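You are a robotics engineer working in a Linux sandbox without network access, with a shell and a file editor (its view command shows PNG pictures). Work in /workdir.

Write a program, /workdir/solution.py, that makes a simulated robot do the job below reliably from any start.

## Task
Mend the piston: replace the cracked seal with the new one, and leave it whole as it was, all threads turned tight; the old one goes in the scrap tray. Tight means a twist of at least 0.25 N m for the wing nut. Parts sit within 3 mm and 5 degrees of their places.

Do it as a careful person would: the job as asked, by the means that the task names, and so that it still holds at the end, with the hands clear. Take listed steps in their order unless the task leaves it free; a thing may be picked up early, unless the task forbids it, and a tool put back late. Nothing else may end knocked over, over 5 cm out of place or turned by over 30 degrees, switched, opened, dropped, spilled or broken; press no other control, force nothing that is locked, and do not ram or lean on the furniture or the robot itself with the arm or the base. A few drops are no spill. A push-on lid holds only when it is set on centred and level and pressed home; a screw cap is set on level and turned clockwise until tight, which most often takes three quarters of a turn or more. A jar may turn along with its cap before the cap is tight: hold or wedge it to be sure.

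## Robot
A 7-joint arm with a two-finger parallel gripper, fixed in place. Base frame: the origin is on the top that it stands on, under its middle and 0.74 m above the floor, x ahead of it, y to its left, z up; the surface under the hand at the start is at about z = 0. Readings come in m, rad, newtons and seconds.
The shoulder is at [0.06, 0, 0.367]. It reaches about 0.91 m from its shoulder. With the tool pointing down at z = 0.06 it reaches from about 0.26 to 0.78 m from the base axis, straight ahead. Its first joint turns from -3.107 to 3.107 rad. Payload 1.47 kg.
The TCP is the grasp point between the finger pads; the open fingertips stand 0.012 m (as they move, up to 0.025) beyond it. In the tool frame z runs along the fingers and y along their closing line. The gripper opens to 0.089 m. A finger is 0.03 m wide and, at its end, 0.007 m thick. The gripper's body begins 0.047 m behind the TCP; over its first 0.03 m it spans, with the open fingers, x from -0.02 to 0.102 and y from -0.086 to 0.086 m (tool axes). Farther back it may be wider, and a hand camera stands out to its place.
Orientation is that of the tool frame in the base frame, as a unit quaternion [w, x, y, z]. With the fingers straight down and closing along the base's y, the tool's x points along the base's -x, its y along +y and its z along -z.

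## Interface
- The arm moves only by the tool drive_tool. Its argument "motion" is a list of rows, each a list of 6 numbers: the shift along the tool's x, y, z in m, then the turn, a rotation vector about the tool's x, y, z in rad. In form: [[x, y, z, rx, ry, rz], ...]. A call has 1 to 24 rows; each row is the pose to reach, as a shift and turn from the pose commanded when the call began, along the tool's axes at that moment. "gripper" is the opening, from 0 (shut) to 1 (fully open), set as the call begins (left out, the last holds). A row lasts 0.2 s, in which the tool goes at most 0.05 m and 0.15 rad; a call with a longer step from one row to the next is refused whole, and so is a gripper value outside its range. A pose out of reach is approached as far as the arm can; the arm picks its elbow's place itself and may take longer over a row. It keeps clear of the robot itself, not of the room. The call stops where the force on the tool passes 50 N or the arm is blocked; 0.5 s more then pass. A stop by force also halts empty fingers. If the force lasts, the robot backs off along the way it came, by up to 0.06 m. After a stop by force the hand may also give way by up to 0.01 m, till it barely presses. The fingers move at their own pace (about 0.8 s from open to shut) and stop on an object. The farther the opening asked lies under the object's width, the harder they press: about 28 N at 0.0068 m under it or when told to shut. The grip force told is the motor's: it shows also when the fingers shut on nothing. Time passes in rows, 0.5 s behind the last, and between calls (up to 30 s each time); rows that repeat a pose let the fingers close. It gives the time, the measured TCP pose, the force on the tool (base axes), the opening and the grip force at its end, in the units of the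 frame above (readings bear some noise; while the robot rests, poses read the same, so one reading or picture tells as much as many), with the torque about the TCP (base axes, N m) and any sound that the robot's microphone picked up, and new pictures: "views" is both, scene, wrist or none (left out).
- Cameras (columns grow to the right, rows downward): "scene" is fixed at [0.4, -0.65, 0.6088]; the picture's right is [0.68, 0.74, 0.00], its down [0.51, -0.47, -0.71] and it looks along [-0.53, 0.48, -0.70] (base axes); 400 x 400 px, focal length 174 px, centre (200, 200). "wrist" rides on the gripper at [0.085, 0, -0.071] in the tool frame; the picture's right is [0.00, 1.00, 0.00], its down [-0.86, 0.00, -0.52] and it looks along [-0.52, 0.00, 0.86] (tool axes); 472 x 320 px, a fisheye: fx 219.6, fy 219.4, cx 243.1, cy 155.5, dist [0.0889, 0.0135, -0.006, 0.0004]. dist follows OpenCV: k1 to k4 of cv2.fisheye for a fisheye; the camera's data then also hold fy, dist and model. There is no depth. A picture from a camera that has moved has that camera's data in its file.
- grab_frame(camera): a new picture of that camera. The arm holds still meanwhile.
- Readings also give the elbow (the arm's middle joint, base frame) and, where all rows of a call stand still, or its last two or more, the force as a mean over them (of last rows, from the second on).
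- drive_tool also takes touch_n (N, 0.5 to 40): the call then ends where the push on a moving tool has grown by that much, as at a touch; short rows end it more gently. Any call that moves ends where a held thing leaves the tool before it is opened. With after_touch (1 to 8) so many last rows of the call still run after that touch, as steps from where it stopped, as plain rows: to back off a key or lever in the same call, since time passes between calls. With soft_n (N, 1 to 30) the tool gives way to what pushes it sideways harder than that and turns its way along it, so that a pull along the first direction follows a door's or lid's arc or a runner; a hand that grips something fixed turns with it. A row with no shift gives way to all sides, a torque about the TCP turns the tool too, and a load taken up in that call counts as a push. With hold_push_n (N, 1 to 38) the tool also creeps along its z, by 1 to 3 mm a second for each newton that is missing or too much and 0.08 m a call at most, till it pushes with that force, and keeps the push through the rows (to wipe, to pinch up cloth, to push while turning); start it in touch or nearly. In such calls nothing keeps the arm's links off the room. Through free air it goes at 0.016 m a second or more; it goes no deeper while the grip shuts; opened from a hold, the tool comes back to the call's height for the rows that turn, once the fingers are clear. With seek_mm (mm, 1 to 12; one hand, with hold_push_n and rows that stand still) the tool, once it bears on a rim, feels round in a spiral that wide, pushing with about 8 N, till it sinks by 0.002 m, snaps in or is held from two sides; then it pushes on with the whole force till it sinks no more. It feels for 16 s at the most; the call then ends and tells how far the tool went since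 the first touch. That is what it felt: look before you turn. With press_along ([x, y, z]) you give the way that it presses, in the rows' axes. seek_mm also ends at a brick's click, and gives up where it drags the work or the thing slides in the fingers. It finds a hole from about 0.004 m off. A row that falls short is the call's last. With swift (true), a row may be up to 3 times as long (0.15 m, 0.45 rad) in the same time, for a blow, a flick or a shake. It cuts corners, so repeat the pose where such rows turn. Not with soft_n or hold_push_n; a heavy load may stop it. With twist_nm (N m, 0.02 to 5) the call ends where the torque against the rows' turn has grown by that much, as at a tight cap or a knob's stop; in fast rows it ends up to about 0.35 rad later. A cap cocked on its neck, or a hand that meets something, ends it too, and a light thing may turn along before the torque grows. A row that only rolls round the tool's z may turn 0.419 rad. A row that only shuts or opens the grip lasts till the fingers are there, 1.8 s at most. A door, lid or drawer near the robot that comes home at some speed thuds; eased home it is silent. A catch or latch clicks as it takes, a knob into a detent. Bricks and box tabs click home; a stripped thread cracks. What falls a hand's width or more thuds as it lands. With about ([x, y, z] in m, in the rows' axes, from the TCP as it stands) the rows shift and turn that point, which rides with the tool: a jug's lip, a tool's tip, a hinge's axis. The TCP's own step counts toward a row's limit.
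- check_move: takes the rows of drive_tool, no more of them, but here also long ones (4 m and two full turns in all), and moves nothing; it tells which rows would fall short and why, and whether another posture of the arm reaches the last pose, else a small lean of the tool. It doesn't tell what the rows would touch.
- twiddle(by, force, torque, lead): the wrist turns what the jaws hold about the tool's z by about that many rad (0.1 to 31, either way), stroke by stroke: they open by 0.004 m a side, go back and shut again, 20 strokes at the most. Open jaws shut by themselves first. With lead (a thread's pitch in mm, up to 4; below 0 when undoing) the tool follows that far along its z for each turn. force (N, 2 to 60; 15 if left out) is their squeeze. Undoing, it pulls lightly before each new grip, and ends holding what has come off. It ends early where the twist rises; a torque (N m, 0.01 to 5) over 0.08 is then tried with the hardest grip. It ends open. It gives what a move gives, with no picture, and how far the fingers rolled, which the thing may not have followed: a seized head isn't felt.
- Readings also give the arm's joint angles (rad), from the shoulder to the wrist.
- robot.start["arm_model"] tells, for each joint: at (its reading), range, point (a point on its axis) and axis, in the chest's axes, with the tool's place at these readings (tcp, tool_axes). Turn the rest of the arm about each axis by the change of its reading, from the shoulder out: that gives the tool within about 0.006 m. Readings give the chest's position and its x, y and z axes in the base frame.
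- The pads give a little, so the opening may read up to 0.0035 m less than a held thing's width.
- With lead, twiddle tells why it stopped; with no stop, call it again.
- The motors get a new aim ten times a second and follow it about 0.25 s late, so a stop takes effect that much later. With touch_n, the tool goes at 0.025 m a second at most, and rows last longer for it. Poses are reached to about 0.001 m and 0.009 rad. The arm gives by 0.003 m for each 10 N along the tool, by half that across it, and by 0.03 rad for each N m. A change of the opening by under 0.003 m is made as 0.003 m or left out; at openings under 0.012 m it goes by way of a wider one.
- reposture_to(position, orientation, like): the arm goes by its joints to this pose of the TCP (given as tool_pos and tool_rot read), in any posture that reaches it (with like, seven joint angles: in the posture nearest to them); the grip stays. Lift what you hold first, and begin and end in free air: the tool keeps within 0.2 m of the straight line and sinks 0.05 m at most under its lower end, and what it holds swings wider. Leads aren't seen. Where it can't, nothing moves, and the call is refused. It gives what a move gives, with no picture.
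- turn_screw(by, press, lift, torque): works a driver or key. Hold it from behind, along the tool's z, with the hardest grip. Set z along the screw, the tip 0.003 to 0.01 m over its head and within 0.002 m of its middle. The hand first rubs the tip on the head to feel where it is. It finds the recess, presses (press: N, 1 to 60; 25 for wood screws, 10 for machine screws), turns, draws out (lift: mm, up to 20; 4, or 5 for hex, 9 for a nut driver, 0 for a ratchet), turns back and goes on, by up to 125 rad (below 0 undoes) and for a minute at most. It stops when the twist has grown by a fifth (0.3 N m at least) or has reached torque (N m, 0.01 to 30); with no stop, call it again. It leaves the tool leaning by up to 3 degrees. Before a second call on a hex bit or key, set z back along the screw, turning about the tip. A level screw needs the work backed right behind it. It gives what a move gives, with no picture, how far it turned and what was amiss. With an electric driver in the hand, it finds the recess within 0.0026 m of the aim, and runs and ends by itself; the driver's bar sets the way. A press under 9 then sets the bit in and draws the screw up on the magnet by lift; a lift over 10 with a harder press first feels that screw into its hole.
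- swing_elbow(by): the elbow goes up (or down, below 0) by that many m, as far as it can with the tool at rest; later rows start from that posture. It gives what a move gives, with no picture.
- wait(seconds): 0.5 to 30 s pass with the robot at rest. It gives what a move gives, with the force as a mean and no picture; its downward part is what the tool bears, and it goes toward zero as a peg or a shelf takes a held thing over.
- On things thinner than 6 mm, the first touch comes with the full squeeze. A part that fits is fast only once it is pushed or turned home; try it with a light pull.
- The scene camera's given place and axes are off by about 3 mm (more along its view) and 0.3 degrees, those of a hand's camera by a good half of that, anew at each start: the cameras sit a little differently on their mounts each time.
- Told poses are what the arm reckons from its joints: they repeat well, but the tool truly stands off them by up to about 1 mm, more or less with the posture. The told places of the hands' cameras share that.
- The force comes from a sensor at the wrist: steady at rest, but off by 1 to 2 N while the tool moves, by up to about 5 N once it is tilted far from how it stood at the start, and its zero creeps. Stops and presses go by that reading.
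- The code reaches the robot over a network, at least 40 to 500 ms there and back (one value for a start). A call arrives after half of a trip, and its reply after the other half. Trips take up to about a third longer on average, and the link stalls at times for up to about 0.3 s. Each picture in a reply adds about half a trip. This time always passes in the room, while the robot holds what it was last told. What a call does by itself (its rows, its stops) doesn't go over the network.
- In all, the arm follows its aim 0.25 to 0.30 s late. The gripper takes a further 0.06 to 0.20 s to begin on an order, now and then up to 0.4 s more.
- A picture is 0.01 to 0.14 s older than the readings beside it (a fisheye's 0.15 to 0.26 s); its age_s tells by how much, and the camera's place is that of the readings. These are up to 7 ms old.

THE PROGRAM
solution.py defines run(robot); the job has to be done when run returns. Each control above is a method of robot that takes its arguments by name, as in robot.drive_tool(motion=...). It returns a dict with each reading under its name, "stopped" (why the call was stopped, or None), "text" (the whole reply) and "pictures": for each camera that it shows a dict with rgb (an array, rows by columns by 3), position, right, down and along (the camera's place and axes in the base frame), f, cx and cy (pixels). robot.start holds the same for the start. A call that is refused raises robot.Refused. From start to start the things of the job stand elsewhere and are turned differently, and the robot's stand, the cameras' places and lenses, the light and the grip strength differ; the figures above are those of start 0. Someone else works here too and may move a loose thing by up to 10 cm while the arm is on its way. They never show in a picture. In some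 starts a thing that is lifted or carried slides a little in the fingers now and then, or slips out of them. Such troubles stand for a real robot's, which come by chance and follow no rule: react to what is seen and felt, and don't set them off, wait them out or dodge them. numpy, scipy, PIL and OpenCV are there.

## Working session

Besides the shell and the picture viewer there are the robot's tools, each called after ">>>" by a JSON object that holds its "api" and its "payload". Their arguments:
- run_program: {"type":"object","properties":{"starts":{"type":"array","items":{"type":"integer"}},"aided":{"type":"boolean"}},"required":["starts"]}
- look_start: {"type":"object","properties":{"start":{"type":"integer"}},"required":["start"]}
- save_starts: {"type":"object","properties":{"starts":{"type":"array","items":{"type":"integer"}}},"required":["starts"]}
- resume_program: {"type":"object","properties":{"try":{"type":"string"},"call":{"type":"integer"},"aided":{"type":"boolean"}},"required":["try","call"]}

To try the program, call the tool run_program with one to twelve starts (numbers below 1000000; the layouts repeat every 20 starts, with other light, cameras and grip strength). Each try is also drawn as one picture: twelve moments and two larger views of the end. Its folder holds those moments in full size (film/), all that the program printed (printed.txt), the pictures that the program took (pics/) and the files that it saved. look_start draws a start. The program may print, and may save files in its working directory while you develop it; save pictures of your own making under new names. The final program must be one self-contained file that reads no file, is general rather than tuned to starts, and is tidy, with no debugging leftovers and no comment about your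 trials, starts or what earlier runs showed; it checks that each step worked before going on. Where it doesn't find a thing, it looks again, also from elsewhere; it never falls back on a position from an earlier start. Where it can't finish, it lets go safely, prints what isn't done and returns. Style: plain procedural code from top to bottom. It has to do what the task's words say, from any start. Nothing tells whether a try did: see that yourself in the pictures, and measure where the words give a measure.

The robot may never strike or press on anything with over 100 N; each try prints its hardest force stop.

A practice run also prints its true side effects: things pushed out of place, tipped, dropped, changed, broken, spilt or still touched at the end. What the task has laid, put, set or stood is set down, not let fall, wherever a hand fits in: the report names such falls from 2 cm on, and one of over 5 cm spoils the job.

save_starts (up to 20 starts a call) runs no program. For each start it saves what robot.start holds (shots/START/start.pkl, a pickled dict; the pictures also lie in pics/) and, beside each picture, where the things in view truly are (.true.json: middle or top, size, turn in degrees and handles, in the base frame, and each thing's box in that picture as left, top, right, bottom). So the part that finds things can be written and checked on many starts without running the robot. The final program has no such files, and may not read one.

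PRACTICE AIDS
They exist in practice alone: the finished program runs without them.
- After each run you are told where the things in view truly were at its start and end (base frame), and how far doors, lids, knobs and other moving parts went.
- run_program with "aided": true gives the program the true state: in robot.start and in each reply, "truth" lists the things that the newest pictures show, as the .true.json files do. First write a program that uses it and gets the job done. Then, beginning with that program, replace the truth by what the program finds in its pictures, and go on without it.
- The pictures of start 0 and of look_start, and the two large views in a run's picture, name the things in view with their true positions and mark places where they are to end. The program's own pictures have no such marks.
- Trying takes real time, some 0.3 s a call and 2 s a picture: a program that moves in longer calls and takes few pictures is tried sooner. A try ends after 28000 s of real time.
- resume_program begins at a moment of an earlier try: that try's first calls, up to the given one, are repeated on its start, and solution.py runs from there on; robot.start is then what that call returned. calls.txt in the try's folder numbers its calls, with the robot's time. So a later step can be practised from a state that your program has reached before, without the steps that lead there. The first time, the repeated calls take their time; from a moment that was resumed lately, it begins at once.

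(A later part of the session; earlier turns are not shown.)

```bash
cd /workdir && echo ==== 47; python tmp/brief.py 026_start47 "===== lay_aside wing" 8;  python tmp/brief.py 026_start47 "===== screw_on" 60; echo ==== 55;  python tmp/brief.py 026_start55 "===== screw_on" 14; grep -B4 "SETBACK the hand did" runs/026_start55/log.txt | sed -n 1,12p | cut -c1-220; echo; grep -B5 "passed its limit" runs/026_start50/log.txt | cut -c1-200
```

```text
==== 47
===== lay_aside wing nut @40
 T wing nut [0.093, -0.515, 0.013] y-42 t0 @105
  rec[1] wing nut 0 [ 141.6 -495.3 121.2] 47.1371 0.0970 0.0018
SETBACK the wing nut does not rest on the rod's end @107
  rec[1] wing nut 0 [ 142.3 -495.3 110. ] 60.6129 0.1561 0.0229
  rec[4] wing nut 0 [ 93.3 -515.3 1. ] -41.3622 0.4290 0.3001
===== lay_aside valve weight @132
grip valve weight 0.0807 0.0260 True [0. 0. 0.] @132
===== screw_on wing nut @432
grip wing nut 0.0028 0.0510 False [ 9. -8. 0.] @432
  rec[1] wing nut 0 [ 93.5 -515.3 0. ] -39.9054 0.3484 0.1040
grip wing nut 0.0016 0.0510 False [ 9. -7. 0.] @435
SETBACK the fingers met something on the way to the wing nut @437
  rec[1] wing nut 0 [ 141.8 -494.6 112.7] 68.0089 0.1066 0.0022
  rec[4] wing nut 0 [ 93.3 -515.3 1.6] -41.7061 0.4449 0.2890
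drag wing nut 0.0032 [-47.6 -15.5 12. ] @458
 T wing nut [0.092, -0.515, 0.024] y-42 t0 @465
 T leaflet [-0.037, -0.69, 0.133] y133 t0 @466
 T wing nut [0.059, -0.506, 0.01] y-31 t98 @468
  rec[4] wing nut 96 [ 64.3 -520.7 3.3] -49.7555 0.2796 0.2417
grip wing nut -0.0037 0.0510 False [-9. -7. 0.] @473
drag wing nut 0.0121 [-40.5 29.4 12. ] @473
 T wing nut [0.062, -0.507, 0.01] y-31 t95 @479
 T wing nut [0.064, -0.507, 0.011] y-30 t92 @480
#482 drive 995.4 [  63.1 -520.9   32.6] y60 l0 0.0351 [0.1, -0.9, 1.3] 0.01 stopped in row 1: the held thing left the tool; the commanded pose is now the measured one
 T wing nut [0.066, -0.507, 0.011] y-24 t92 @482
SETBACK the part slipped out of the fingers @482
 T wing nut [0.068, -0.507, 0.01] y-22 t98 @483
  rec[1] wing nut 0 [ 141.7 -495.2 109.1] -71.3949 0.1129 0.0030
  rec[4] wing nut 96 [ 69.8 -503.5 1.1] 69.7753 0.5319 0.3851
grip wing nut 0.0021 0.0510 False [11. -4. 0.] @503
  rec[1] wing nut 96 [ 69.9 -504.4 0. ] 65.6329 0.3443 0.2600
grip wing nut 0.0053 0.0510 False [10. -5. 0.] @506
 T wing nut [0.062, -0.505, 0.02] y-21 t83 @509
SETBACK the fingers did not close on the wing nut @509
 T wing nut [0.068, -0.495, 0.01] y22 t98 @510
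  rec[1] wing nut 0 [ 141.9 -495. 109.8] 88.6367 0.1314 0.0268
  rec[4] wing nut 96 [ 66.6 -492.2 1.4] 111.1114 0.4049 0.4436
drag wing nut 0.0117 [-40.5 29.4 12. ] @532
 T wing nut [0.067, -0.493, 0.01] y16 t98 @542
 T wing nut [0.067, -0.491, 0.01] y15 t98 @543
 T wing nut [0.068, -0.49, 0.01] y19 t95 @544
 T wing nut [0.068, -0.49, 0.021] y19 t95 @545
 T wing nut [0.027, -0.461, 0.033] y19 t95 @546
 T wing nut [0.028, -0.46, 0.01] y19 t95 @547
 T wing nut [0.028, -0.46, 0.01] y21 t98 @548
  rec[4] wing nut 96 [ 2.750e+01 -4.566e+02 2.000e-01] 112.0212 0.3957 0.3868
grip wing nut 0.0145 0.0510 True [0. 0. 0.] @553
  rec[1] wing nut 96 [ 27.1 -457.4 0. ] 110.1909 0.3901 0.2990
grip wing nut 0.0140 0.0510 True [0. 0. 0.] @556
#561 drive 1143.8 [  28.3 -456.8  184.7] y110 l0 0.0139 [0.0, -0.4, -0.1] 0.02 heard: thud stopped in row 6: the held thing left the tool; the commanded pose is now the measured one
 T wing nut [0.19, -0.409, 0.015] y-73 t8 @561
SETBACK the part slipped out of the fingers @561
 T wing nut [0.19, -0.406, 0.013] y-92 t0 @562
  rec[1] wing nut 0 [ 142.1 -495.3 109.6] -93.1253 0.1624 0.0101
  rec[4] wing nut 0 [ 190.4 -406. 1.1] 88.2422 0.4924 0.4565
grip wing nut 0.0275 0.0212 False [-11. -4. 0.] @582
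  rec[1] wing nut 0 [ 191. -406.3 0. ] 88.7999 0.4713 0.3448
grip wing nut 0.0286 0.0212 False [-11. -4. 0.] @585
 T wing nut [0.231, -0.42, 0.021] y-96 t1 @594
 T wing nut [0.231, -0.42, 0.013] y-96 t1 @595
set down wing nut [ 231.9 -420.3 -0.8] @595
grip wing nut 0.0295 0.0212 True [0. 0. 0.] @597
  rec[1] wing nut 0 [ 231.3 -420.7 0. ] 84.2078 0.5643 0.4050
grip wing nut 0.0292 0.0212 True [0. 0. 0.] @603
 T wing nut [0.188, -0.444, 0.01] y-69 t98 @610
SABOTAGE wing nut 7 10 @611
SETBACK the part slipped out of the fingers @611
==== 55
===== screw_on wing nut @624
grip wing nut -0.0146 0.0510 False [ 6. -10. 0.] @624
drag wing nut 0.0129 [29.4 40.5 12. ] @624
 T wing nut [0.162, -0.219, 0.01] y-53 t98 @633
 T wing nut [0.16, -0.218, 0.01] y-51 t98 @634
 T wing nut [0.158, -0.216, 0.01] y-50 t98 @635
 T wing nut [0.153, -0.218, 0.01] y-30 t98 @636
#637 drive 1407.2 [ 177.2 -213.4   32. ] y-150 l29 0.0248 [1.0, 0.1, -0.7] -0.02 stopped in row 1: the held thing left the tool; the commanded pose is now the measured one
 T wing nut [0.15, -0.22, 0.01] y-12 t98 @637
SETBACK the part slipped out of the fingers @637
  rec[1] wing nut 0 [ 141.8 -283.4 110.7] -62.3334 0.1566 0.0037
  rec[4] wing nut 96 [ 149.4 -216.4 1.5] 76.6171 0.5369 0.3962
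grip wing nut -0.0224 0.0510 False [11. -3. 0.] @659
drag wing nut -0.0048 [29.4 40.5 12. ] @659
   #661 drive 1457.0 [ 149.2 -215.4  329.4] y-2 l5 0.0884 [0.5, 0.6, -0.3] 0.01 
   #662 drive 1461.8 [ 157.4 -214.2  224.8] y141 l21 0.0644 [0.8, 0.5, -0.3] 0.02 
   #663 drive 1464.1 [ 161.8 -213.7  185.7] y-165 l29 0.0644 [0.8, 0.4, -0.7] 0.02 
   #664 drive 1468.7 [ 161.8 -213.3   94.3] y-165 l29 0.0644 [1.3, 1.6, 0.2] 0.01 stopped in row 4: TOUCH
SETBACK the hand did not get where it was sent
--
   #688 drive 1521.7 [ 148.8 -216.   329.6] y-2 l5 0.0887 [0.3, 0.5, -0.2] 0.02 
   #689 drive 1526.5 [ 157.5 -213.8  224.9] y140 l21 0.0648 [1.0, 0.4, -0.5] 0.02 
   #690 drive 1528.8 [ 160.1 -212.8  184.7] y-165 l29 0.0648 [0.7, 0.3, -0.8] 0.02 
   #691 drive 1533.4 [ 160.6 -213.1   94.2] y-165 l29 0.0648 [1.0, 1.4, 0.5] 0.0 stopped in row 4: TOUCH
SETBACK the hand did not get where it was sent
--

   #465 drive 974.8 [ 186.2 -408.8   79.2] y105 l11 0.0808 [-0.6, -0.2, 0.7] 0.0 
recognise wing nut 96 [ 184.5 -404.4    0. ] -79.9829 0.3839 0.1668
grip wing nut 0.0040 0.0510 False [11.  2. -0.]
   #466 drive 976.7 [ 185.8 -408.7   56.5] y100 l11 0.0708 [-0.5, -0.2, 0.9] 0.0 
   #467 drive 978.6 [ 185.1 -409.5   28.5] y100 l12 0.0708 [-0.4, -0.2, 0.7] 0.01 
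   #468 drive 979.6 [ 184.9 -409.6   30.3] y100 l11 0.046 [-1.2, -0.9, 2.3] -0.03 stops so far: 1, the hardest at 50 N stopped in row 1: the force on the tool passed its limit at 50 N (the readings ar
```

```bash
cd /workdir && echo ==== 54; python tmp/brief.py 026_start54 "SABOTAGE seal" 64; grep -B3 "SETBACK the hand did" runs/026_start54/log.txt | cut -c1-240;
```

```text
==== 54
SABOTAGE seal 2 4 @246
SETBACK the part slipped out of the fingers @246
  rec[1] seal 0 [ 211.6 -353.7 67.8] 0.0000 0.2289 0.0038
  rec[3] seal 180 [ -69.6 -238.1 -1.7] 0.0000 0.4476 0.3185
grip seal 0.0070 0.0570 True [0. 0. 0.] @270
SETBACK the hand did not get where it was sent @275
  rec[1] seal 0 [ 211.6 -353.6 67.7] 0.0000 0.2184 0.0062
  rec[3] seal 180 [ -69.1 -238. -2.5] 0.0000 0.4815 0.3209
grip seal 0.0063 0.0570 True [0. 0. 0.] @301
  rec[1] seal 180 [ -70.1 -238.2 0. ] 0.0000 0.3149 0.4040
grip seal 0.0060 0.0570 True [0. 0. 0.] @307
SETBACK the hand did not get where it was sent @308
  rec[1] seal 0 [ 211.6 -353.9 68.1] 0.0000 0.2190 0.0043
  rec[3] seal 180 [ -69.1 -238.3 -2.2] 0.0000 0.4129 0.3206
drag seal 0.0087 [50. 0. 12.] @332
 T seal [-0.07, -0.238, 0.009] y138 t180 @341
 T leaflet [0.067, -0.465, 0.133] y144 t0 @341
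 T seal [-0.069, -0.237, 0.021] y138 t180 @342
 T seal [-0.02, -0.237, 0.032] y138 t180 @343
 T seal [-0.02, -0.238, 0.009] y138 t180 @344
 T leaflet [0.066, -0.468, 0.133] y145 t0 @345
  rec[3] seal 180 [ -19.2 -237.9 -1.4] 0.0000 0.4262 0.3505
grip seal 0.0164 0.0570 False [11. 3. -0.] @350
  rec[1] seal 180 [ -20.2 -237.6 0. ] 0.0000 0.3923 0.4450
grip seal 0.0160 0.0570 False [11. 3. -0.] @353
 T seal [0.407, -0.278, 0.015] y40 t180 @363
 T seal [0.407, -0.279, 0.009] y40 t180 @364
set down seal [ 4.071e+02 -2.788e+02 4.000e-01] @364
 T scrap tray [0.387, -0.404, 0.016] y101 t0 @365
grip seal 0.0122 0.0570 True [0. 0. 0.] @366
  rec[1] seal 180 [ 407.5 -277.5 0. ] -98.4829 0.4254 0.5158
 T seal [0.407, -0.279, 0.03] y-1 t97 @378
 T seal [0.416, -0.25, 0.017] y-59 t19 @379
  rec[3] seal 180 [ 412.1 -261.8 -5.3] 0.0000 0.2902 0.5811
SETBACK the seal has rolled away @385
  rec[1] seal 0 [ 211.4 -353.6 67.8] 0.0000 0.2198 0.0067
  rec[3] seal 180 [ 414.8 -253.1 6.5] 0.0000 0.3496 0.5446
grip seal 0.0082 0.0570 True [0. 0. 0.] @406
  rec[1] seal 180 [ 414.3 -248.8 6.5] 0.0000 0.3291 0.2434
grip seal 0.0089 0.0570 True [0. 0. 0.] @409
 T seal [0.371, -0.263, 0.03] y178 t13 @418
 T valve weight [0.392, -0.215, 0.009] y164 t0 @418
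SETBACK the seal could not be lowered to its place @418
 T seal [0.272, -0.45, 0.028] y-90 t9 @437
set down seal [ 271.5 -444.1 -0.7] @437
 T seal [0.272, -0.449, 0.009] y-84 t0 @438
  rec[1] seal 0 [ 211.8 -353.8 68.2] 0.0000 0.2210 0.0065
  rec[3] seal 0 [ 271.4 -449.8 1.5] 0.0000 0.6952 0.4665
grip seal 0.0071 0.0576 True [0. 0. 0.] @460
  rec[1] seal 0 [ 271.3 -449.8 0. ] 0.0000 0.6459 0.3982
grip seal 0.0072 0.0576 True [0. 0. 0.] @463
SETBACK the fingers met something on the way to the seal @465
  rec[1] seal 0 [ 211.6 -353.5 67.4] 0.0000 0.2321 0.0025
  rec[3] seal 0 [ 271.5 -449.6 1.1] 0.0000 0.6986 0.4758
drag seal 0.0088 [47.6 15.5 12. ] @486
 T seal [0.272, -0.449, 0.02] y-84 t0 @493
 T seal [0.318, -0.433, 0.034] y-85 t4 @494
 T cracked seal [0.41, -0.427, 0.013] y50 t0 @494
 T scrap tray [0.408, -0.399, 0.016] y102 t0 @494
 T seal [0.318, -0.433, 0.027] y-85 t4 @495
 T seal [0.318, -0.433, 0.009] y-86 t0 @496
 T cracked seal [0.414, -0.425, 0.013] y50 t0 @496
 T scrap tray [0.413, -0.397, 0.016] y102 t0 @496
  rec[3] seal 0 [ 317.7 -433.5 1.2] 0.0000 0.6778 0.4864
   #273 drive 652.5 [ -70.4 -237.   217.6] y118 l0 0.0883 [0.2, 0.0, -0.3] 0.01 
   #274 drive 654.5 [ -69.4 -237.9  184.8] y165 l0 0.0883 [0.6, 0.0, -0.3] 0.0 
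   #275 drive 659.5 [ -69.5 -238.5   87.7] y165 l0 0.0883 [1.0, 0.6, 0.4] 0.04 stopped in row 4: TOUCH
SETBACK the hand did not get where it was sent
--
recognise seal 180 [ -70.1 -238.2    0. ] 0.0000 0.3149 0.4040
grip seal 0.0060 0.0570 True [0. 0. 0.]
   #308 drive 758.3 [ -69.5 -238.7   66.3] y165 l0 0.0763 [0.4, 0.1, -0.4] 0.01 stopped in row 1: TOUCH
SETBACK the hand did not get where it was sent
```

```bash
cd /workdir && ls src && wc -l src/* && cat dev.sh build.sh && cat src/05_head.py src/10_shapes.py src/20_fit.py
```

```text
05_head.py
10_shapes.py
20_fit.py
30_find.py
35_room.py
40_motion.py
45_search.py
50_handle.py
60_nut.py
70_job.py
80_aided.py
81_try.py
90_spy.py
  164 src/05_head.py
   87 src/10_shapes.py
  164 src/20_fit.py
  126 src/30_find.py
   77 src/35_room.py
  128 src/40_motion.py
  101 src/45_search.py
  279 src/50_handle.py
   90 src/60_nut.py
  142 src/70_job.py
  185 src/80_aided.py
   15 src/81_try.py
   87 src/90_spy.py
 1645 total
./build.sh 05_head 10_shapes 20_fit 30_find 35_room 40_motion 45_search 50_handle 60_nut 70_job 90_spy
python tmp/undef.py
#!/bin/bash
# usage: build.sh file...
out=solution.py; : > $out
for f in "$@"; do cat src/$f.py >> $out; printf '\n\n' >> $out; done
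python -c "
s=open('$out').read().rstrip()+'\n'; open('$out','w').write(s); compile(s,'s','exec'); print('built',len(s.splitlines()),'lines')"
"""Mend the piston: strip the rod, swap the cracked seal for the new one, rebuild, and tighten the wing nut.

Lengths are in metres and angles in radians, except the parts' sections, which are in millimetres.
A pose is a pair (position, rotation matrix); a part's position is the point under its middle on what it rests on.
"""
from contextlib import suppress
from itertools import product
from types import SimpleNamespace

import cv2
import numpy as np
from scipy.spatial.transform import Rotation

MM = 0.001
UP = np.array([0.0, 0.0, 1.0])

# The robot.
SHOULDER = np.array([0.06, 0.0])
CAMERA_IN_HAND = np.array([0.085, 0.0, -0.071])
FULL_OPENING = 0.089
SWING_OPENING = 0.064            # the fingers pass round the nut's wings
WRIST_BACK = 0.25                # from the TCP back to the wrist
WRIST_REACH = (0.255, 0.69)      # how near and far from the first axis the wrist works low over the table
CARRY_Z = 0.185                  # TCP height at which a held part clears the rod
HIGH_Z = 0.33                    # TCP height that clears everything on the table
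SURVEY_Z = 0.38
HAND_BALLS = np.array([[0, 0.066, -0.065, 0.022], [0, -0.066, -0.065, 0.022], [0, 0.02, -0.1, 0.04],
                       [0, -0.02, -0.1, 0.04], [0.085, 0, -0.071, 0.026], [0.045, 0, -0.071, 0.026],
                       [-0.045, 0, -0.115, 0.03], [0, 0, -0.2, 0.06], [0, 0, -0.28, 0.08]])      # tool x, y, z, radius
TURNING_PITCHES = (1.05, -0.66)  # how far the hand can pitch close over the table, with its camera up and down

# The piston: closed (radius, height) sections of its turned parts, and the outline of a wing.
BODY = [(0, 58), (26, 58), (26, 66), (0, 66)]
SEAL = [(5.5, 0), (26.8, 0), (29, 16.8), (26.1, 16.8), (24, 3), (5.5, 3)]
SPREADER = [(5.5, 0), (22.7, 0), (23.5, 6), (12, 6), (12, 26), (5.5, 26)]
WEIGHT = [(5.5, 0), (21, 0), (21, 4), (19, 4), (19, 7), (13, 9), (13, 17), (5.5, 17)]
NUT = [(5.5, 0), (11, 0), (9.5, 14), (5.5, 14)]
WING = [(10.4, 5.3), (26, 15.5), (25, 24), (17.5, 25), (9.3, 14.3)]
WING_HALF = 2.4
WING_SPAN = 0.051
SPREADER_PORTS = (17, 3, 6)      # six ports: their distance from the axis, radius and height
CELL = 0.25                      # grain of the section masks
ROD_TOP = 0.125
THREAD_START = 0.1212            # the nut's underside when it rests on the thread
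PITCH = 0.0015
TIGHT = 0.55                     # N m, well over the 0.25 asked
STROKE_END = np.pi / 2 + 0.3     # the last joint's angle at the end of a stroke on the nut
BLOCK_HALF, BLOCK_TOP = np.array([0.042, 0.031]), 0.028
LUG_HALF, LUG_TOP = np.array([0.066, 0.012]), 0.012
TRAY_HALF, TRAY_RIM, TRAY_FLOOR = np.array([0.069, 0.054]), 0.032, 0.004

# Tints: brightness, redness and yellowness against the table's, each as the usual values and their spread.
BRASS = ((-0.35, 0.17, 0.54), (0.6, 0.08, 0.21))
DEEP_BRASS = ((-0.55, 0.22, 0.88), (0.7, 0.1, 0.25))
IRON = ((-0.65, -0.045, -0.11), (0.35, 0.06, 0.08))
OLD_LEATHER = ((-1.13, 0.05, 0.02), (0.3, 0.08, 0.1))
NEW_LEATHER = ((-0.42, 0.29, 0.33), (0.45, 0.07, 0.13))
GREEN = ((-0.7, -0.21, 0.0), (0.5, 0.09, 0.1))
GRAIN = 0.0025                   # cell size of the maps in which things are searched
CLUTTER_GRAIN = 0.008
WIDE_SEARCH = (6, 4, 3, 2, 1.5, 1.2, 1.2)      # pixels over which a fit looks for edges, round by round


class Setback(Exception):
    """A step did not work, but may be tried again."""


class Failure(Exception):
    """A step did not work in any of its attempts."""


# ---------------------------------------------------------------- geometry

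def wrap(angle, period=2 * np.pi):
    return (angle + period / 2) % period - period / 2


def spin(yaw):
    return Rotation.from_euler("z", yaw).as_matrix()


def at(point, z):
    return np.array([point[0], point[1], z])


def apart(points, point):
    """Level distance."""
    return np.linalg.norm(np.asarray(points)[..., :2] - point[:2], axis=-1)


def level_grid(middle, half, step):
    """A square of points on the table."""
    ticks = step * np.arange(-round(half / step), round(half / step) + 1)
    return at(middle, 0.0) + np.stack([*np.meshgrid(ticks, ticks), np.zeros((len(ticks),) * 2)], axis=-1)


def pose_of(reading):
    w, x, y, z = reading["tool_rot"]
    return np.array(reading["tool_pos"], float), Rotation.from_quat([x, y, z, w]).as_matrix()


def placed(pose, points):
    return points @ pose[1].T + pose[0]


def raised(pose, height):
    return pose[0] + height * UP, pose[1]


def compose(outer, inner):
    return placed(outer, inner[0]), outer[1] @ inner[1]


def invert(pose):
    return -pose[0] @ pose[1], pose[1].T


def split(rotation):
    """A rotation as a yaw, followed by a lean given as a level rotation vector."""
    axis = np.cross(UP, rotation[:, 2])
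    lean = axis / (np.linalg.norm(axis) + 1e-12) * np.arccos(np.clip(rotation[2, 2], -1, 1))
    level = Rotation.from_rotvec(-lean).as_matrix() @ rotation
    return np.arctan2(level[1, 0], level[0, 0]), lean


def yaw_of(pose):
    return split(pose[1])[0]


def hand_rotation(yaw, lean=np.zeros(3)):
    """The hand pointing down, with its camera on the side opposite to yaw."""
    return Rotation.from_rotvec(lean).as_matrix() @ spin(yaw) @ np.diag([-1.0, 1.0, -1.0])


def hand_angles(rotation):
    return split(rotation @ np.diag([-1.0, 1.0, -1.0]))


def polar(point):
    """Distance and bearing from the arm's first axis."""
    offset = point[:2] - SHOULDER
    return np.hypot(*offset), np.arctan2(offset[1], offset[0])


def roll_at(point, yaw):
    """The last joint's angle with the hand at this place and yaw; the same rule gives the yaw for a roll."""
    return wrap(np.pi + polar(point)[1] - yaw)


def outward_lean(point, angle):
    """The lean that points the fingers away from the robot by this angle."""
    bearing = polar(point)[1]
    return angle * np.array([np.sin(bearing), -np.cos(bearing), 0.0])


def lean_at(point):
    """The lean that brings a place very near or very far within reach."""
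    distance = polar(point)[0]
    return outward_lean(point, np.arcsin(np.clip((distance - np.clip(distance, *WRIST_REACH)) / WRIST_BACK, -0.5, 0.5)))


def tip_reach(opening):
    """How far the fingertips stand beyond the TCP."""
    return float(np.interp(opening, [0.026, 0.044, 0.062, 0.08, 0.089], [0.025, 0.0235, 0.0205, 0.0158, 0.012]))
# ---------------------------------------------------------------- models of the parts

def make_shape(sections, wing=None, ports=None):
    """A solid of revolution from closed (radius, height) sections in mm, with two flat wings or six ports if given."""
    def mask(polygons):
        grid = np.zeros((640, 160), np.uint8)
        for polygon in polygons:
            cv2.fillPoly(grid, [np.round(np.array(polygon) / CELL).astype(np.int32)], 1)
        return cv2.erode(grid, np.ones((3, 3), np.uint8)) > 0

    circles = [(0.0, 0.0, radius, height) for radius, height in sorted({c for section in sections for c in section})]
    if ports:
        circles += [(ports[0] * np.cos(a), ports[0] * np.sin(a), *ports[1:]) for a in np.arange(6) * np.pi / 3]
    points, tangents = [], []
    for x, y, radius, height in circles:
        for a in np.linspace(0, 2 * np.pi, int(radius * 3) + 8, endpoint=False):
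            points.append([x + radius * np.cos(a), y + radius * np.sin(a), height])
            tangents.append([-np.sin(a), np.cos(a), 0.0])
    for (x0, z0), (x1, z1) in zip(wing or [], (wing or [])[1:]):
        length = np.hypot(x1 - x0, z1 - z0)
        for t in np.arange(1.0, length, 2.0) / length:
            for sx, sy in ((1, 1), (1, -1), (-1, 1), (-1, -1)):
                points.append([sx * (x0 + t * (x1 - x0)), sy * WING_HALF, z0 + t * (z1 - z0)])
                tangents.append([sx * (x1 - x0) / length, 0.0, (z1 - z0) / length])
    for x, z in (wing or [])[1:-1]:
        points += [[side * x, y, z] for side in (-1, 1) for y in (-1.2, 0.0, 1.2)]
        tangents += [[0.0, 1.0, 0.0]] * 6
    walls = [(a, b) for section in sections for a, b in zip(section, section[1:]) if b[1] - a[1] > 3]
    return SimpleNamespace(points=np.array(points) * MM, tangents=np.array(tangents), walls=walls,
                           body=mask(sections), wings=mask([wing]) if wing else None, frame=(np.zeros(3), np.eye(3)))


def make_rim(half, height):
    """The four straight edges of a level rectangle."""
    sides = [(np.array([x, y]), np.array([-y, x])) for x, y in ((1, 0), (0, 1), (-1, 0), (0, -1))]
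    steps = np.linspace(-0.85, 0.85, 40)
    return SimpleNamespace(points=np.array([at((out + t * along) * half, height) for out, along in sides for t in steps]),
                           tangents=np.array([at(along, 0.0) for _, along in sides for _ in steps]),
                           walls=[], body=np.zeros((640, 160), bool), wings=None, frame=(np.zeros(3), np.eye(3)))


def whole_piston():
    def lifted(section, height):
        return [(r, z + height) for r, z in section]

    return make_shape([BODY, lifted(SEAL, 66), lifted(SPREADER, 69), lifted(WEIGHT, 95), lifted(NUT, 112)],
                      wing=lifted(WING, 112))


def make_stance(shape, width, tips, period=None, tilt=0, steady=True):
    """A way for a part to lie. It is gripped where it is that wide, with the fingertips that high; after a turn by
    period it looks the same (None if it is round); unless it is steady it has to lean on something."""
    points = placed(shape.frame, shape.points)
    return SimpleNamespace(**vars(shape), width=width, tips=tips, period=period, tilt=tilt, steady=steady,
                           radius=apart(points, np.zeros(2)).max(), height=points[:, 2].max())


def fallen(shape, tilt, waist, width, steady):
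    """The stance of a part tipped towards x by tilt degrees; it is gripped across y, at waist along its axis."""
    rotation = Rotation.from_euler("zy", [90, tilt], degrees=True).as_matrix()
    grip, lowest = waist * rotation[:, 2], (shape.points @ rotation[2]).min()
    tipped = SimpleNamespace(**{**vars(shape), "frame": (-at(grip, lowest), rotation)})
    period = 2 * np.pi if tilt < 180 else None if shape.wings is None else np.pi
    return make_stance(tipped, width, max(grip[2] - lowest - 0.0057, 0.0015), period, tilt, steady)


def make_part(name, tint, seat, upright, shape, tilts, waist, width):
    """seat: its height on the rod; tilts: those at which it can rest on the table when it has fallen."""
    return SimpleNamespace(name=name, tint=tint, seat=seat, stance=upright,
                           stances=[upright] + [fallen(shape, tilt, waist, width, True) for tilt in tilts],
                           leanings=[fallen(shape, tilt, waist, width, False) for tilt in range(15, 180, 15)],
                           pose=None, in_hand=None, seen_in_hand=None, held_width=None, missed_at=None)


def make_parts():
    nut, weight, seal = make_shape([NUT], wing=WING), make_shape([WEIGHT]), make_shape([SEAL])
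    spreader, ported = make_shape([SPREADER]), make_shape([SPREADER], ports=SPREADER_PORTS)
    either_seal = (0.066, make_stance(seal, 0.0576, 0.004), seal, (97.5, 180), 0.009, 0.057)
    return SimpleNamespace(
        nut=make_part("wing nut", BRASS, 0.112, make_stance(nut, 0.0212, 0.003, np.pi),
                      nut, (96, 123, 180), 0.0155, WING_SPAN),
        weight=make_part("valve weight", IRON, 0.095, make_stance(weight, 0.026, 0.0098),
                         weight, (121.6, 180), 0.002, 0.042),
        spreader=make_part("spreader", DEEP_BRASS, 0.069, make_stance(ported, 0.024, 0.0155, np.pi / 3),
                           spreader, (120, 180), 0.005, 0.047),
        old_seal=make_part("cracked seal", OLD_LEATHER, *either_seal),
        new_seal=make_part("seal", NEW_LEATHER, *either_seal))
# ---------------------------------------------------------------- fitting models to wrist pictures

def project(view, points, mount):
    """Pixels of base-frame points in a wrist picture; mount is the camera's shift and turn on its bracket."""
    d = ((points - view.place) @ view.axes - mount[:3]) @ Rotation.from_rotvec(mount[3:]).as_matrix()
    side = np.hypot(d[..., 0], d[..., 1]) + 1e-12
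    angle = np.arctan2(side, d[..., 2])
    bent = angle * np.polyval(np.r_[view.dist[::-1], 1.0], np.minimum(angle, 1.5) ** 2)
    return view.centre + view.focal * d[..., :2] * (bent / side)[..., None]


def sample(image, pixels):
    """Image values between pixels, for an array of pixels of any shape."""
    flat = np.zeros((-(-pixels[..., 0].size // 1000) * 1000, 2), np.float32)
    flat[:pixels[..., 0].size] = pixels.reshape(-1, 2)
    values = cv2.remap(image, flat.reshape(-1, 1000, 2), None, cv2.INTER_LINEAR, borderMode=cv2.BORDER_REPLICATE)
    return values.reshape(len(flat), -1)[:pixels[..., 0].size].reshape(pixels.shape[:-1] + image.shape[2:])


def camera_axes(picture):
    u, _, vt = np.linalg.svd(np.array([picture["right"], picture["down"], picture["along"]], float).T)
    return u @ vt


def make_view(picture, reading, bracket):
    """A wrist picture with the hand's pose; bracket leads from the TCP to the camera, in the camera's axes."""
    rgb, axes = np.asarray(picture["rgb"], np.float32), camera_axes(picture)
    return SimpleNamespace(rgb=rgb, smooth=cv2.GaussianBlur(rgb, (0, 0), 0.7), axes=axes,
                           place=pose_of(reading)[0] + axes @ bracket, dist=np.array(picture["dist"], float),
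                           focal=np.array([picture["f"], picture["fy"]]),
                           centre=np.array([picture["cx"], picture["cy"]]),
                           tool=pose_of(reading), opening=reading["opening"])


def in_sight(view, points, mount):
    """Which points lie in the picture and are hidden by neither the fingers nor the hand."""
    pixels = project(view, points, mount)
    height, width = view.rgb.shape[:2]
    seen = np.all((pixels > 3) & (pixels < [width - 4, height - 35]), axis=-1)
    eye = (view.place + view.axes @ mount[:3] - view.tool[0]) @ view.tool[1]
    ray = (points - view.tool[0]) @ view.tool[1] - eye
    ray[..., 1] = np.abs(ray[..., 1]) + 1e-9
    eye[1] = 0.0
    half, tip = view.opening / 2, tip_reach(view.opening)
    for low, high in (([-0.016, half - 0.0005, tip - 0.06], [0.016, half + 0.009, tip + 0.001]),
                      ([-0.016, half + 0.004, tip - 0.1], [0.016, half + 0.016, tip - 0.02]),
                      ([-0.018, half + 0.004, tip - 0.1], [0.018, 0.09, tip - 0.045])):
        a, b = (np.array(low) - eye) / ray, (np.array(high) - eye) / ray
        enter, leave = np.minimum(a, b).max(axis=-1), np.maximum(a, b).min(axis=-1)
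        seen &= ~((enter < leave) & (enter < 1.0) & (leave > 0.0))
    return seen


def inside(shape, points):
    """Which points, in the shape's own frame, lie in its material."""
    x, y, z = np.moveaxis(points / MM, -1, 0)
    row = np.clip(np.round(z / CELL), 0, 639).astype(int)
    hit = shape.body[row, np.minimum(np.round(np.hypot(x, y) / CELL), 159).astype(int)]
    if shape.wings is not None:
        hit |= shape.wings[row, np.minimum(np.round(np.abs(x) / CELL), 159).astype(int)] & (np.abs(y) < WING_HALF - CELL)
    return hit & (z > 0)


def outline(shape, pose, view, mount):
    """The shape's edges that the picture can show: their points relative to the pose, and their pixel normals."""
    pose = compose(pose, shape.frame)
    eye = (view.place - pose[0]) @ pose[1]
    points, tangents = [shape.points], [shape.tangents]
    for (r0, z0), (r1, z1) in shape.walls:
        slope = (r1 - r0) / (z1 - z0)
        graze = (r0 + slope * (eye[2] / MM - z0)) * MM / np.hypot(eye[0], eye[1])
        if abs(graze) < 0.9:
            z = np.arange(z0 + 1.0, z1, 2.0)[:, None]
            for a in np.arctan2(eye[1], eye[0]) + np.arccos(graze) * np.array([-1, 1]):
                outward = np.array([np.cos(a), np.sin(a), 0.0])
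                points.append(((r0 + slope * (z - z0)) * outward + z * UP) * MM)
                tangents.append(np.tile(slope * outward + UP, (len(z), 1)))
    points, tangents = np.vstack(points), np.vstack(tangents)
    rays = (eye - points) / np.linalg.norm(eye - points, axis=1, keepdims=True)
    seen = ~inside(shape, points[:, None] + rays[:, None] * np.arange(0.6, 70, 0.8)[:, None] * MM).any(axis=1)
    seen &= in_sight(view, placed(pose, points), mount)
    points, tangents = points[seen], tangents[seen]
    along = project(view, placed(pose, points + tangents * 1e-4), mount) - project(view, placed(pose, points), mount)
    along /= np.linalg.norm(along, axis=1, keepdims=True) + 1e-12
    return placed(shape.frame, points), along[:, ::-1] * [1, -1]


def contrast(view, pixels, normals):
    """The colour step across each pixel along its normal."""
    return np.linalg.norm(sample(view.smooth, pixels + 0.7 * normals) - sample(view.smooth, pixels - 0.7 * normals), axis=-1)


def nearest_edges(view, pixels, normals, reach):
    """For each pixel, how far along its normal the picture's edge lies, and how much to trust that."""
    offsets = np.arange(-reach - 0.5, reach + 0.75, 0.25)
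    steps = contrast(view, pixels[:, None] + offsets[:, None] * normals[:, None], normals[:, None])
    steps = cv2.GaussianBlur(steps, (5, 1), 1.0)
    before, here, after = steps[:, :-2], steps[:, 1:-1], steps[:, 2:]
    merit = np.where((here > before) & (here >= after), here * np.exp(-(offsets[1:-1] / reach) ** 2), 0.0)
    best = (np.arange(len(pixels)), merit.argmax(axis=1))
    finer = 0.125 * (after[best] - before[best]) / np.maximum(2 * here[best] - before[best] - after[best], 1e-6)
    strength = np.where(merit[best] > 0, here[best], 0.0)
    return offsets[1:-1][best[1]] + np.clip(finer, -0.25, 0.25), strength ** 2 / (strength ** 2 + 12.0 ** 2)


def fit(shape, pose, views, mount, slack, axes=np.eye(3), reaches=(3, 2, 1.5, 1.2, 1.2)):
    """Fit the shape's pose to the pictures' edges.

    slack says how far the shift and the turn about the given axes may stray from the pose given, and, with six more
    numbers, how far the camera's mount may. Returns the pose, the mount and the share of the edges that match.
    """
    slack = np.r_[slack, np.zeros(12 - len(slack))]
    free = np.flatnonzero(slack)

    def state(x):
        change = np.zeros(12)
        change[free] = x * slack[free]
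        turn = Rotation.from_rotvec(axes @ change[3:6]).as_matrix()
        return (pose[0] + axes @ change[:3], turn @ pose[1]), mount + change[6:]

    x, match = np.zeros(len(free)), 0.0
    for reach in reaches:
        rows, misses, trusts = [], [], []
        now, now_mount = state(x)
        nudged = [state(x + 1e-3 * step) for step in np.eye(len(free))]
        for view in views:
            points, normals = outline(shape, now, view, now_mount)
            if len(points) < 20:
                continue
            pixels = project(view, placed(now, points), now_mount)
            miss, trust = nearest_edges(view, pixels, normals, reach)
            moved = [project(view, placed(p, points), m) - pixels for p, m in nudged]
            rows.append(np.einsum("kni,ni->nk", np.array(moved), normals) / 1e-3)
            misses.append(miss)
            trusts.append(trust)
        if not rows:
            return pose, mount, 0.0
        rows, misses, trusts = np.vstack(rows), np.concatenate(misses), np.concatenate(trusts)
        step = np.zeros(len(free))
        for _ in range(5):
            agree = trusts / (1 + ((misses - rows @ step) / (0.35 * reach)) ** 2)
            step = np.linalg.solve((rows.T * agree) @ rows + np.eye(len(free)), (rows.T * agree) @ misses - x)
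        x, match = x + step, float(np.mean(trusts * (np.abs(misses - rows @ step) < 0.6)))
    return (*state(x), match)


def best_fit(shape, poses, views, mount, span, slack, step=0.0015):
    """Try the poses, each shifted over a level grid, and fit the most promising; returns the best pose and its match."""
    grid = level_grid(np.zeros(2), span, step).reshape(-1, 3)
    guesses = []
    for pose in poses:
        scores = np.zeros(len(grid))
        for view in views:
            points, normals = outline(shape, pose, view, mount)
            if len(points) >= 20:
                points, normals = points[::2], normals[::2]
                pixels = project(view, placed(pose, points) + grid[:, None], mount)
                steps = contrast(view, pixels, normals) - 0.7 * contrast(view, pixels, normals[:, ::-1] * [1, -1])
                scores += np.tanh(steps / 25).mean(axis=1)
        guesses.append((scores.max(), (pose[0] + grid[scores.argmax()], pose[1])))
    guesses.sort(key=lambda guess: -guess[0])
    fits = [fit(shape, pose, views, mount, slack) for _, pose in guesses[:4]]
    pose, _, match = max(fits, key=lambda result: result[2])
    return pose, match
```

```bash
cd /workdir && cat src/30_find.py src/35_room.py
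```

```text
# ---------------------------------------------------------------- finding things by their tint

def tints(view, mount):
    """Each pixel's brightness, redness and yellowness, as log ratios to those of the table."""
    logs = np.log(view.smooth + 6.0)
    image = np.stack([logs.mean(axis=-1), logs[..., 0] - logs[..., 1], logs[..., 1] - logs[..., 2]], axis=-1)
    points = level_grid(view.place, 0.2, 0.01)
    values = sample(image, project(view, points, mount))[in_sight(view, points, mount)]
    table = np.median(values, axis=0)
    for _ in range(4):
        nearest = np.argsort(np.linalg.norm((values - table) / [0.3, 0.04, 0.06], axis=1))
        table = np.median(values[nearest[:len(values) // 2]], axis=0)
    return image - table


def likeness(view, mount, tint):
    """How well each pixel agrees with a tint."""
    return np.float32(np.exp(-0.5 * (((tints(view, mount) - tint[0]) / tint[1]) ** 2).sum(axis=-1)))


def bareness(view, mount):
    """Which pixels show bare table, lit or shaded: not coloured, pale or black, and not among sharp edges like print."""
    bright, red, yellow = np.moveaxis(cv2.GaussianBlur(tints(view, mount), (0, 0), 0.8), -1, 0)
    odd = (np.abs(red) > 0.09) | (np.abs(yellow) > 0.14) | (bright - 3 * red - 3 * yellow > 0.42) | (bright < -0.9)
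    odd = np.uint8(odd | (np.hypot(*np.gradient(bright)) > 0.045))
    for operation, size in ((cv2.MORPH_CLOSE, 21), (cv2.MORPH_OPEN, 7)):
        odd = cv2.morphologyEx(odd, operation, cv2.getStructuringElement(cv2.MORPH_ELLIPSE, (size, size)))
    return np.float32(1 - odd)


def seen_mean(views, maps, points, mount):
    """The mean of one map for each view, over the views that see the points; it shrinks where few do."""
    seen = np.array([in_sight(view, points, mount) for view in views])
    return (np.array(maps) * seen).sum(axis=0) / (seen.sum(axis=0) + 0.5)


def layer(views, measure, points, mount, *arguments):
    """A measure of the pictures, looked up at a level grid of points."""
    maps = [sample(measure(view, mount, *arguments), project(view, points, mount)) for view in views]
    return np.float32(seen_mean(views, maps, points, mount))


def ring_mean(image, inner, outer, bearing=0.0, spread=np.pi):
    """The mean of a map between two distances from each cell, all round or within spread of a bearing."""
    x, y, _ = np.moveaxis(level_grid(np.zeros(2), outer, GRAIN), -1, 0)
    distance, off = np.hypot(x, y), np.abs(wrap(np.arctan2(y, x) - bearing))
    kernel = np.float32((distance >= inner) & (distance <= outer) & (off <= spread))
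    return cv2.filter2D(image, -1, kernel / kernel.sum(), borderType=cv2.BORDER_CONSTANT)


def peaks(grid, scores, count):
    """The places of a map's best few local maxima, with their scores."""
    found = []
    for _ in range(count):
        best = np.unravel_index(scores.argmax(), scores.shape)
        found.append((grid[best], scores[best]))
        scores = np.where(apart(grid, grid[best]) < 0.025, -np.inf, scores)
    return found


def spot_piston(views, mount, middle):
    """The piston's rough pose, or None: brass at the nut's height over a green block, with bare table around."""
    grid = level_grid(middle, 0.5, GRAIN)
    scores = (ring_mean(layer(views, likeness, grid + 0.122 * UP, mount, BRASS), 0, 0.011)
              * ring_mean(layer(views, likeness, grid + BLOCK_TOP * UP, mount, GREEN), 0.02, 0.04)
              * ring_mean(layer(views, bareness, grid, mount), 0.09, 0.13))
    (spot, score), = peaks(grid, scores, 1)
    pose, match = best_fit(whole_piston(), [(spot, spin(yaw)) for yaw in np.arange(12) * np.pi / 12], views, mount, 0.014,
                           [0.004, 0.004, 0, 0, 0, 0.15], step=0.002)
    note("spot piston", pose[0], float(score), match)
    return pose if match > 0.2 and score * match > 0.003 else None


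def spot_tray(views, mount, middle):
    """The tray's pose, or None, from the four straight edges of its rim."""
    grid, rim, maps = level_grid(middle, 0.45, GRAIN), make_rim(TRAY_HALF, TRAY_RIM), []
    for view in views:
        dy, dx = np.gradient(sample(view.smooth, project(view, grid + TRAY_RIM * UP, mount)), axis=(0, 1))
        doubled = ((dx + 1j * dy) ** 2).mean(axis=-1)
        maps.append(doubled / (np.abs(doubled) + 6.0 ** 2))
    edges, guesses = seen_mean(views, maps, grid + TRAY_RIM * UP, mount), []
    for yaw in np.arange(0, np.pi, 0.06):
        kernel = np.zeros((81, 81), np.float32)
        column, row = np.round(rim.points @ spin(yaw).T / GRAIN + 40).astype(int).T[:2]
        np.add.at(kernel, (row, column), np.where(rim.tangents[:, 1] != 0, 1.0, -1.0))
        scores = cv2.filter2D(np.float32((edges * np.exp(-2j * yaw)).real), -1, kernel, borderType=cv2.BORDER_CONSTANT)
        (spot, score), = peaks(grid, scores, 1)
        guesses.append((score, (spot, spin(yaw))))
    guesses.sort(key=lambda guess: -guess[0])
    pose, match = best_fit(rim, [pose for _, pose in guesses[:6]], views, mount, 0.002, [0.004, 0.004, 0, 0, 0, 0.1], 0.002)
    note("spot tray", pose[0], match)
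    return pose if match > 0.4 else None


def part_spots(part, views, mount, middle):
    """Likely places of a loose part, best first: patches of its tint and size that stand out on all sides."""
    grid, size = level_grid(middle, 0.45, GRAIN), part.stances[0]
    alike = layer(views, likeness, grid + 0.01 * UP, mount, part.tint)
    sides = [ring_mean(alike, size.radius + 0.006, size.radius + 0.014, k * np.pi / 4, np.pi / 8) for k in range(8)]
    scores = ring_mean(alike, 0, size.width / 2) - np.max(sides, axis=0)
    note("spots", part.name, [(np.round(spot[:2] * 1000), round(float(score), 2)) for spot, score in peaks(grid, scores, 8)])
    return [spot for spot, score in peaks(grid, scores, 8) if score > 0.04]


def tint_share(job, part, stance, pose, views):
    """How well the pictures have the part's tint just inside its edges."""
    shades = []
    for view in views:
        points = placed(pose, outline(stance, pose, view, job.mount)[0] * [0.85, 0.85, 1.0])
        if len(points):
            shades += list(sample(likeness(view, job.mount, part.tint), project(view, points, job.mount)))
    return np.mean(shades or [0.0])


def recognise(job, part, stances, places, views, span, height_slack=0.0, yaw=0.0, strictness=1.0):
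    """Look for the part in these stances within span of the places; returns whether it is there, and notes how it rests."""
    across, best, found = max(0.0005, min(span, 0.003)), strictness * job.least_match, False
    for stance in stances:
        step, tilt_slack = (0.13, 0.0) if stance.steady else (0.26, 0.1)
        turns = np.arange(-stance.period / 2, stance.period / 2, step) if stance.period else [0.0]
        pose, match = best_fit(stance, [(place, spin(yaw + turn)) for place in places for turn in turns], views, job.mount,
                               span, [across, across, height_slack, tilt_slack, tilt_slack, 0.1 * bool(stance.period)])
        note("recognise", part.name, round(stance.tilt), pose[0], np.degrees(split(pose[1])[0]), match, float(tint_share(job, part, stance, pose, views)))
        if match > best and pose[0][2] > -0.005 and tint_share(job, part, stance, pose, views) > 0.1:
            part.stance, part.pose, best, found = stance, pose, match, True
    return found
# ---------------------------------------------------------------- room on the table

def on_rod(job, part):
    return part.in_hand is None and apart(part.pose[0], job.rod) < 0.003


def in_tray(job, points, margin):
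    return np.all(np.abs(placed(invert(job.tray), points)[..., :2]) < TRAY_HALF + margin, axis=-1)


def ring(middle, radius, height):
    return np.array([at(middle + spin(a) @ [radius, 0.0, 0.0], height) for a in np.arange(20) * np.pi / 10])


def clutter_grid(job):
    return level_grid(job.rod, 0.48, CLUTTER_GRAIN)


def uncover(job):
    """Strike the parts off the map of unknown things."""
    for part in vars(job.parts).values():
        if part.pose is not None and part.in_hand is None:
            job.covered &= apart(clutter_grid(job), part.pose[0]) > part.stance.radius + 0.025


def obstacles(job, without=None, piston=True):
    """All that stands on the table, as columns (x, y, height). A thing of unknown kind counts as taller the wider it is."""
    if job.covered is None:
        return np.zeros((0, 3))
    columns = [placed(job.tray, make_rim(TRAY_HALF, TRAY_RIM).points)]
    if piston:
        columns += [placed(job.block, make_rim(half, top).points) for half, top in ((BLOCK_HALF, BLOCK_TOP), (LUG_HALF, LUG_TOP))]
        columns += [ring(job.rod, 0.026, job.parts.old_seal.seat), ring(job.rod, 0.005, ROD_TOP)]
    for part in vars(job.parts).values():
        if part.pose is not None and part.in_hand is None and part is not without and (piston or not on_rod(job, part)):
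            columns.append(ring(part.pose[0], part.stance.radius, part.pose[0][2] + part.stance.height))
    depth = cv2.distanceTransform(np.uint8(job.covered), cv2.DIST_L2, 3)[job.covered] * CLUTTER_GRAIN
    return np.vstack(columns + [np.c_[clutter_grid(job)[job.covered][:, :2], np.minimum(0.01 + 1.6 * depth, 0.27)]])


def tall_things(job):
    things = obstacles(job)
    return things[things[:, 2] > 0.14]


def clearance(things, pose, opening):
    """The least gap between these columns and the hand, with its fingers as they shut from this opening."""
    tip = tip_reach(opening)
    fingers = [[x, side * (opening / 2 + out), tip - back, radius] for x in (-0.009, 0.009) for side in (-1, 1)
               for out, back, radius in ((-0.005, 0.005, 0.006), (0.004, 0.005, 0.006), (0.008, 0.03, 0.009))]
    balls = np.vstack([HAND_BALLS, fingers])
    centres, things = placed(pose, balls[:, :3]), things[apart(things, pose[0]) < 0.35]
    level = np.linalg.norm(centres[:, None, :2] - things[:, :2], axis=-1)
    return float((np.hypot(level, np.maximum(centres[:, None, 2] - things[:, 2], 0)) - balls[:, 3:]).min(initial=0.1))


def ease(things, pose, opening):
    """How well a hand pose keeps clear of things, with the last joint near its middle."""
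    return min(clearance(things, pose, opening), 0.025) - 0.002 * abs(roll_at(pose[0], hand_angles(pose[1])[0]))


def within_reach(pose):
    return WRIST_REACH[0] < polar(pose[0] - WRIST_BACK * pose[1][:, 2])[0] < WRIST_REACH[1]


def yaws_for(point, yaw=0.0, period=None):
    """The yaws that are as good as this one, if the last joint allows them."""
    step = period or np.pi / 12
    yaws = yaw + step * np.arange(round(2 * np.pi / step))
    return yaws[np.abs(roll_at(point, yaws)) < 2.6]


def free_spots(job, near, far):
    """Patches of bare table between these distances from the arm's first axis, the roomy ones near the piston first."""
    things, spots = obstacles(job), level_grid(job.rod, 0.3, 0.015).reshape(-1, 3)
    spots = spots[(apart(spots, SHOULDER) > near) & (apart(spots, SHOULDER) < far) & ~in_tray(job, spots, 0.0)]
    return sorted(spots, key=lambda spot: 0.15 * apart(spot, job.rod) - min(apart(things, spot).min(), 0.085))
```

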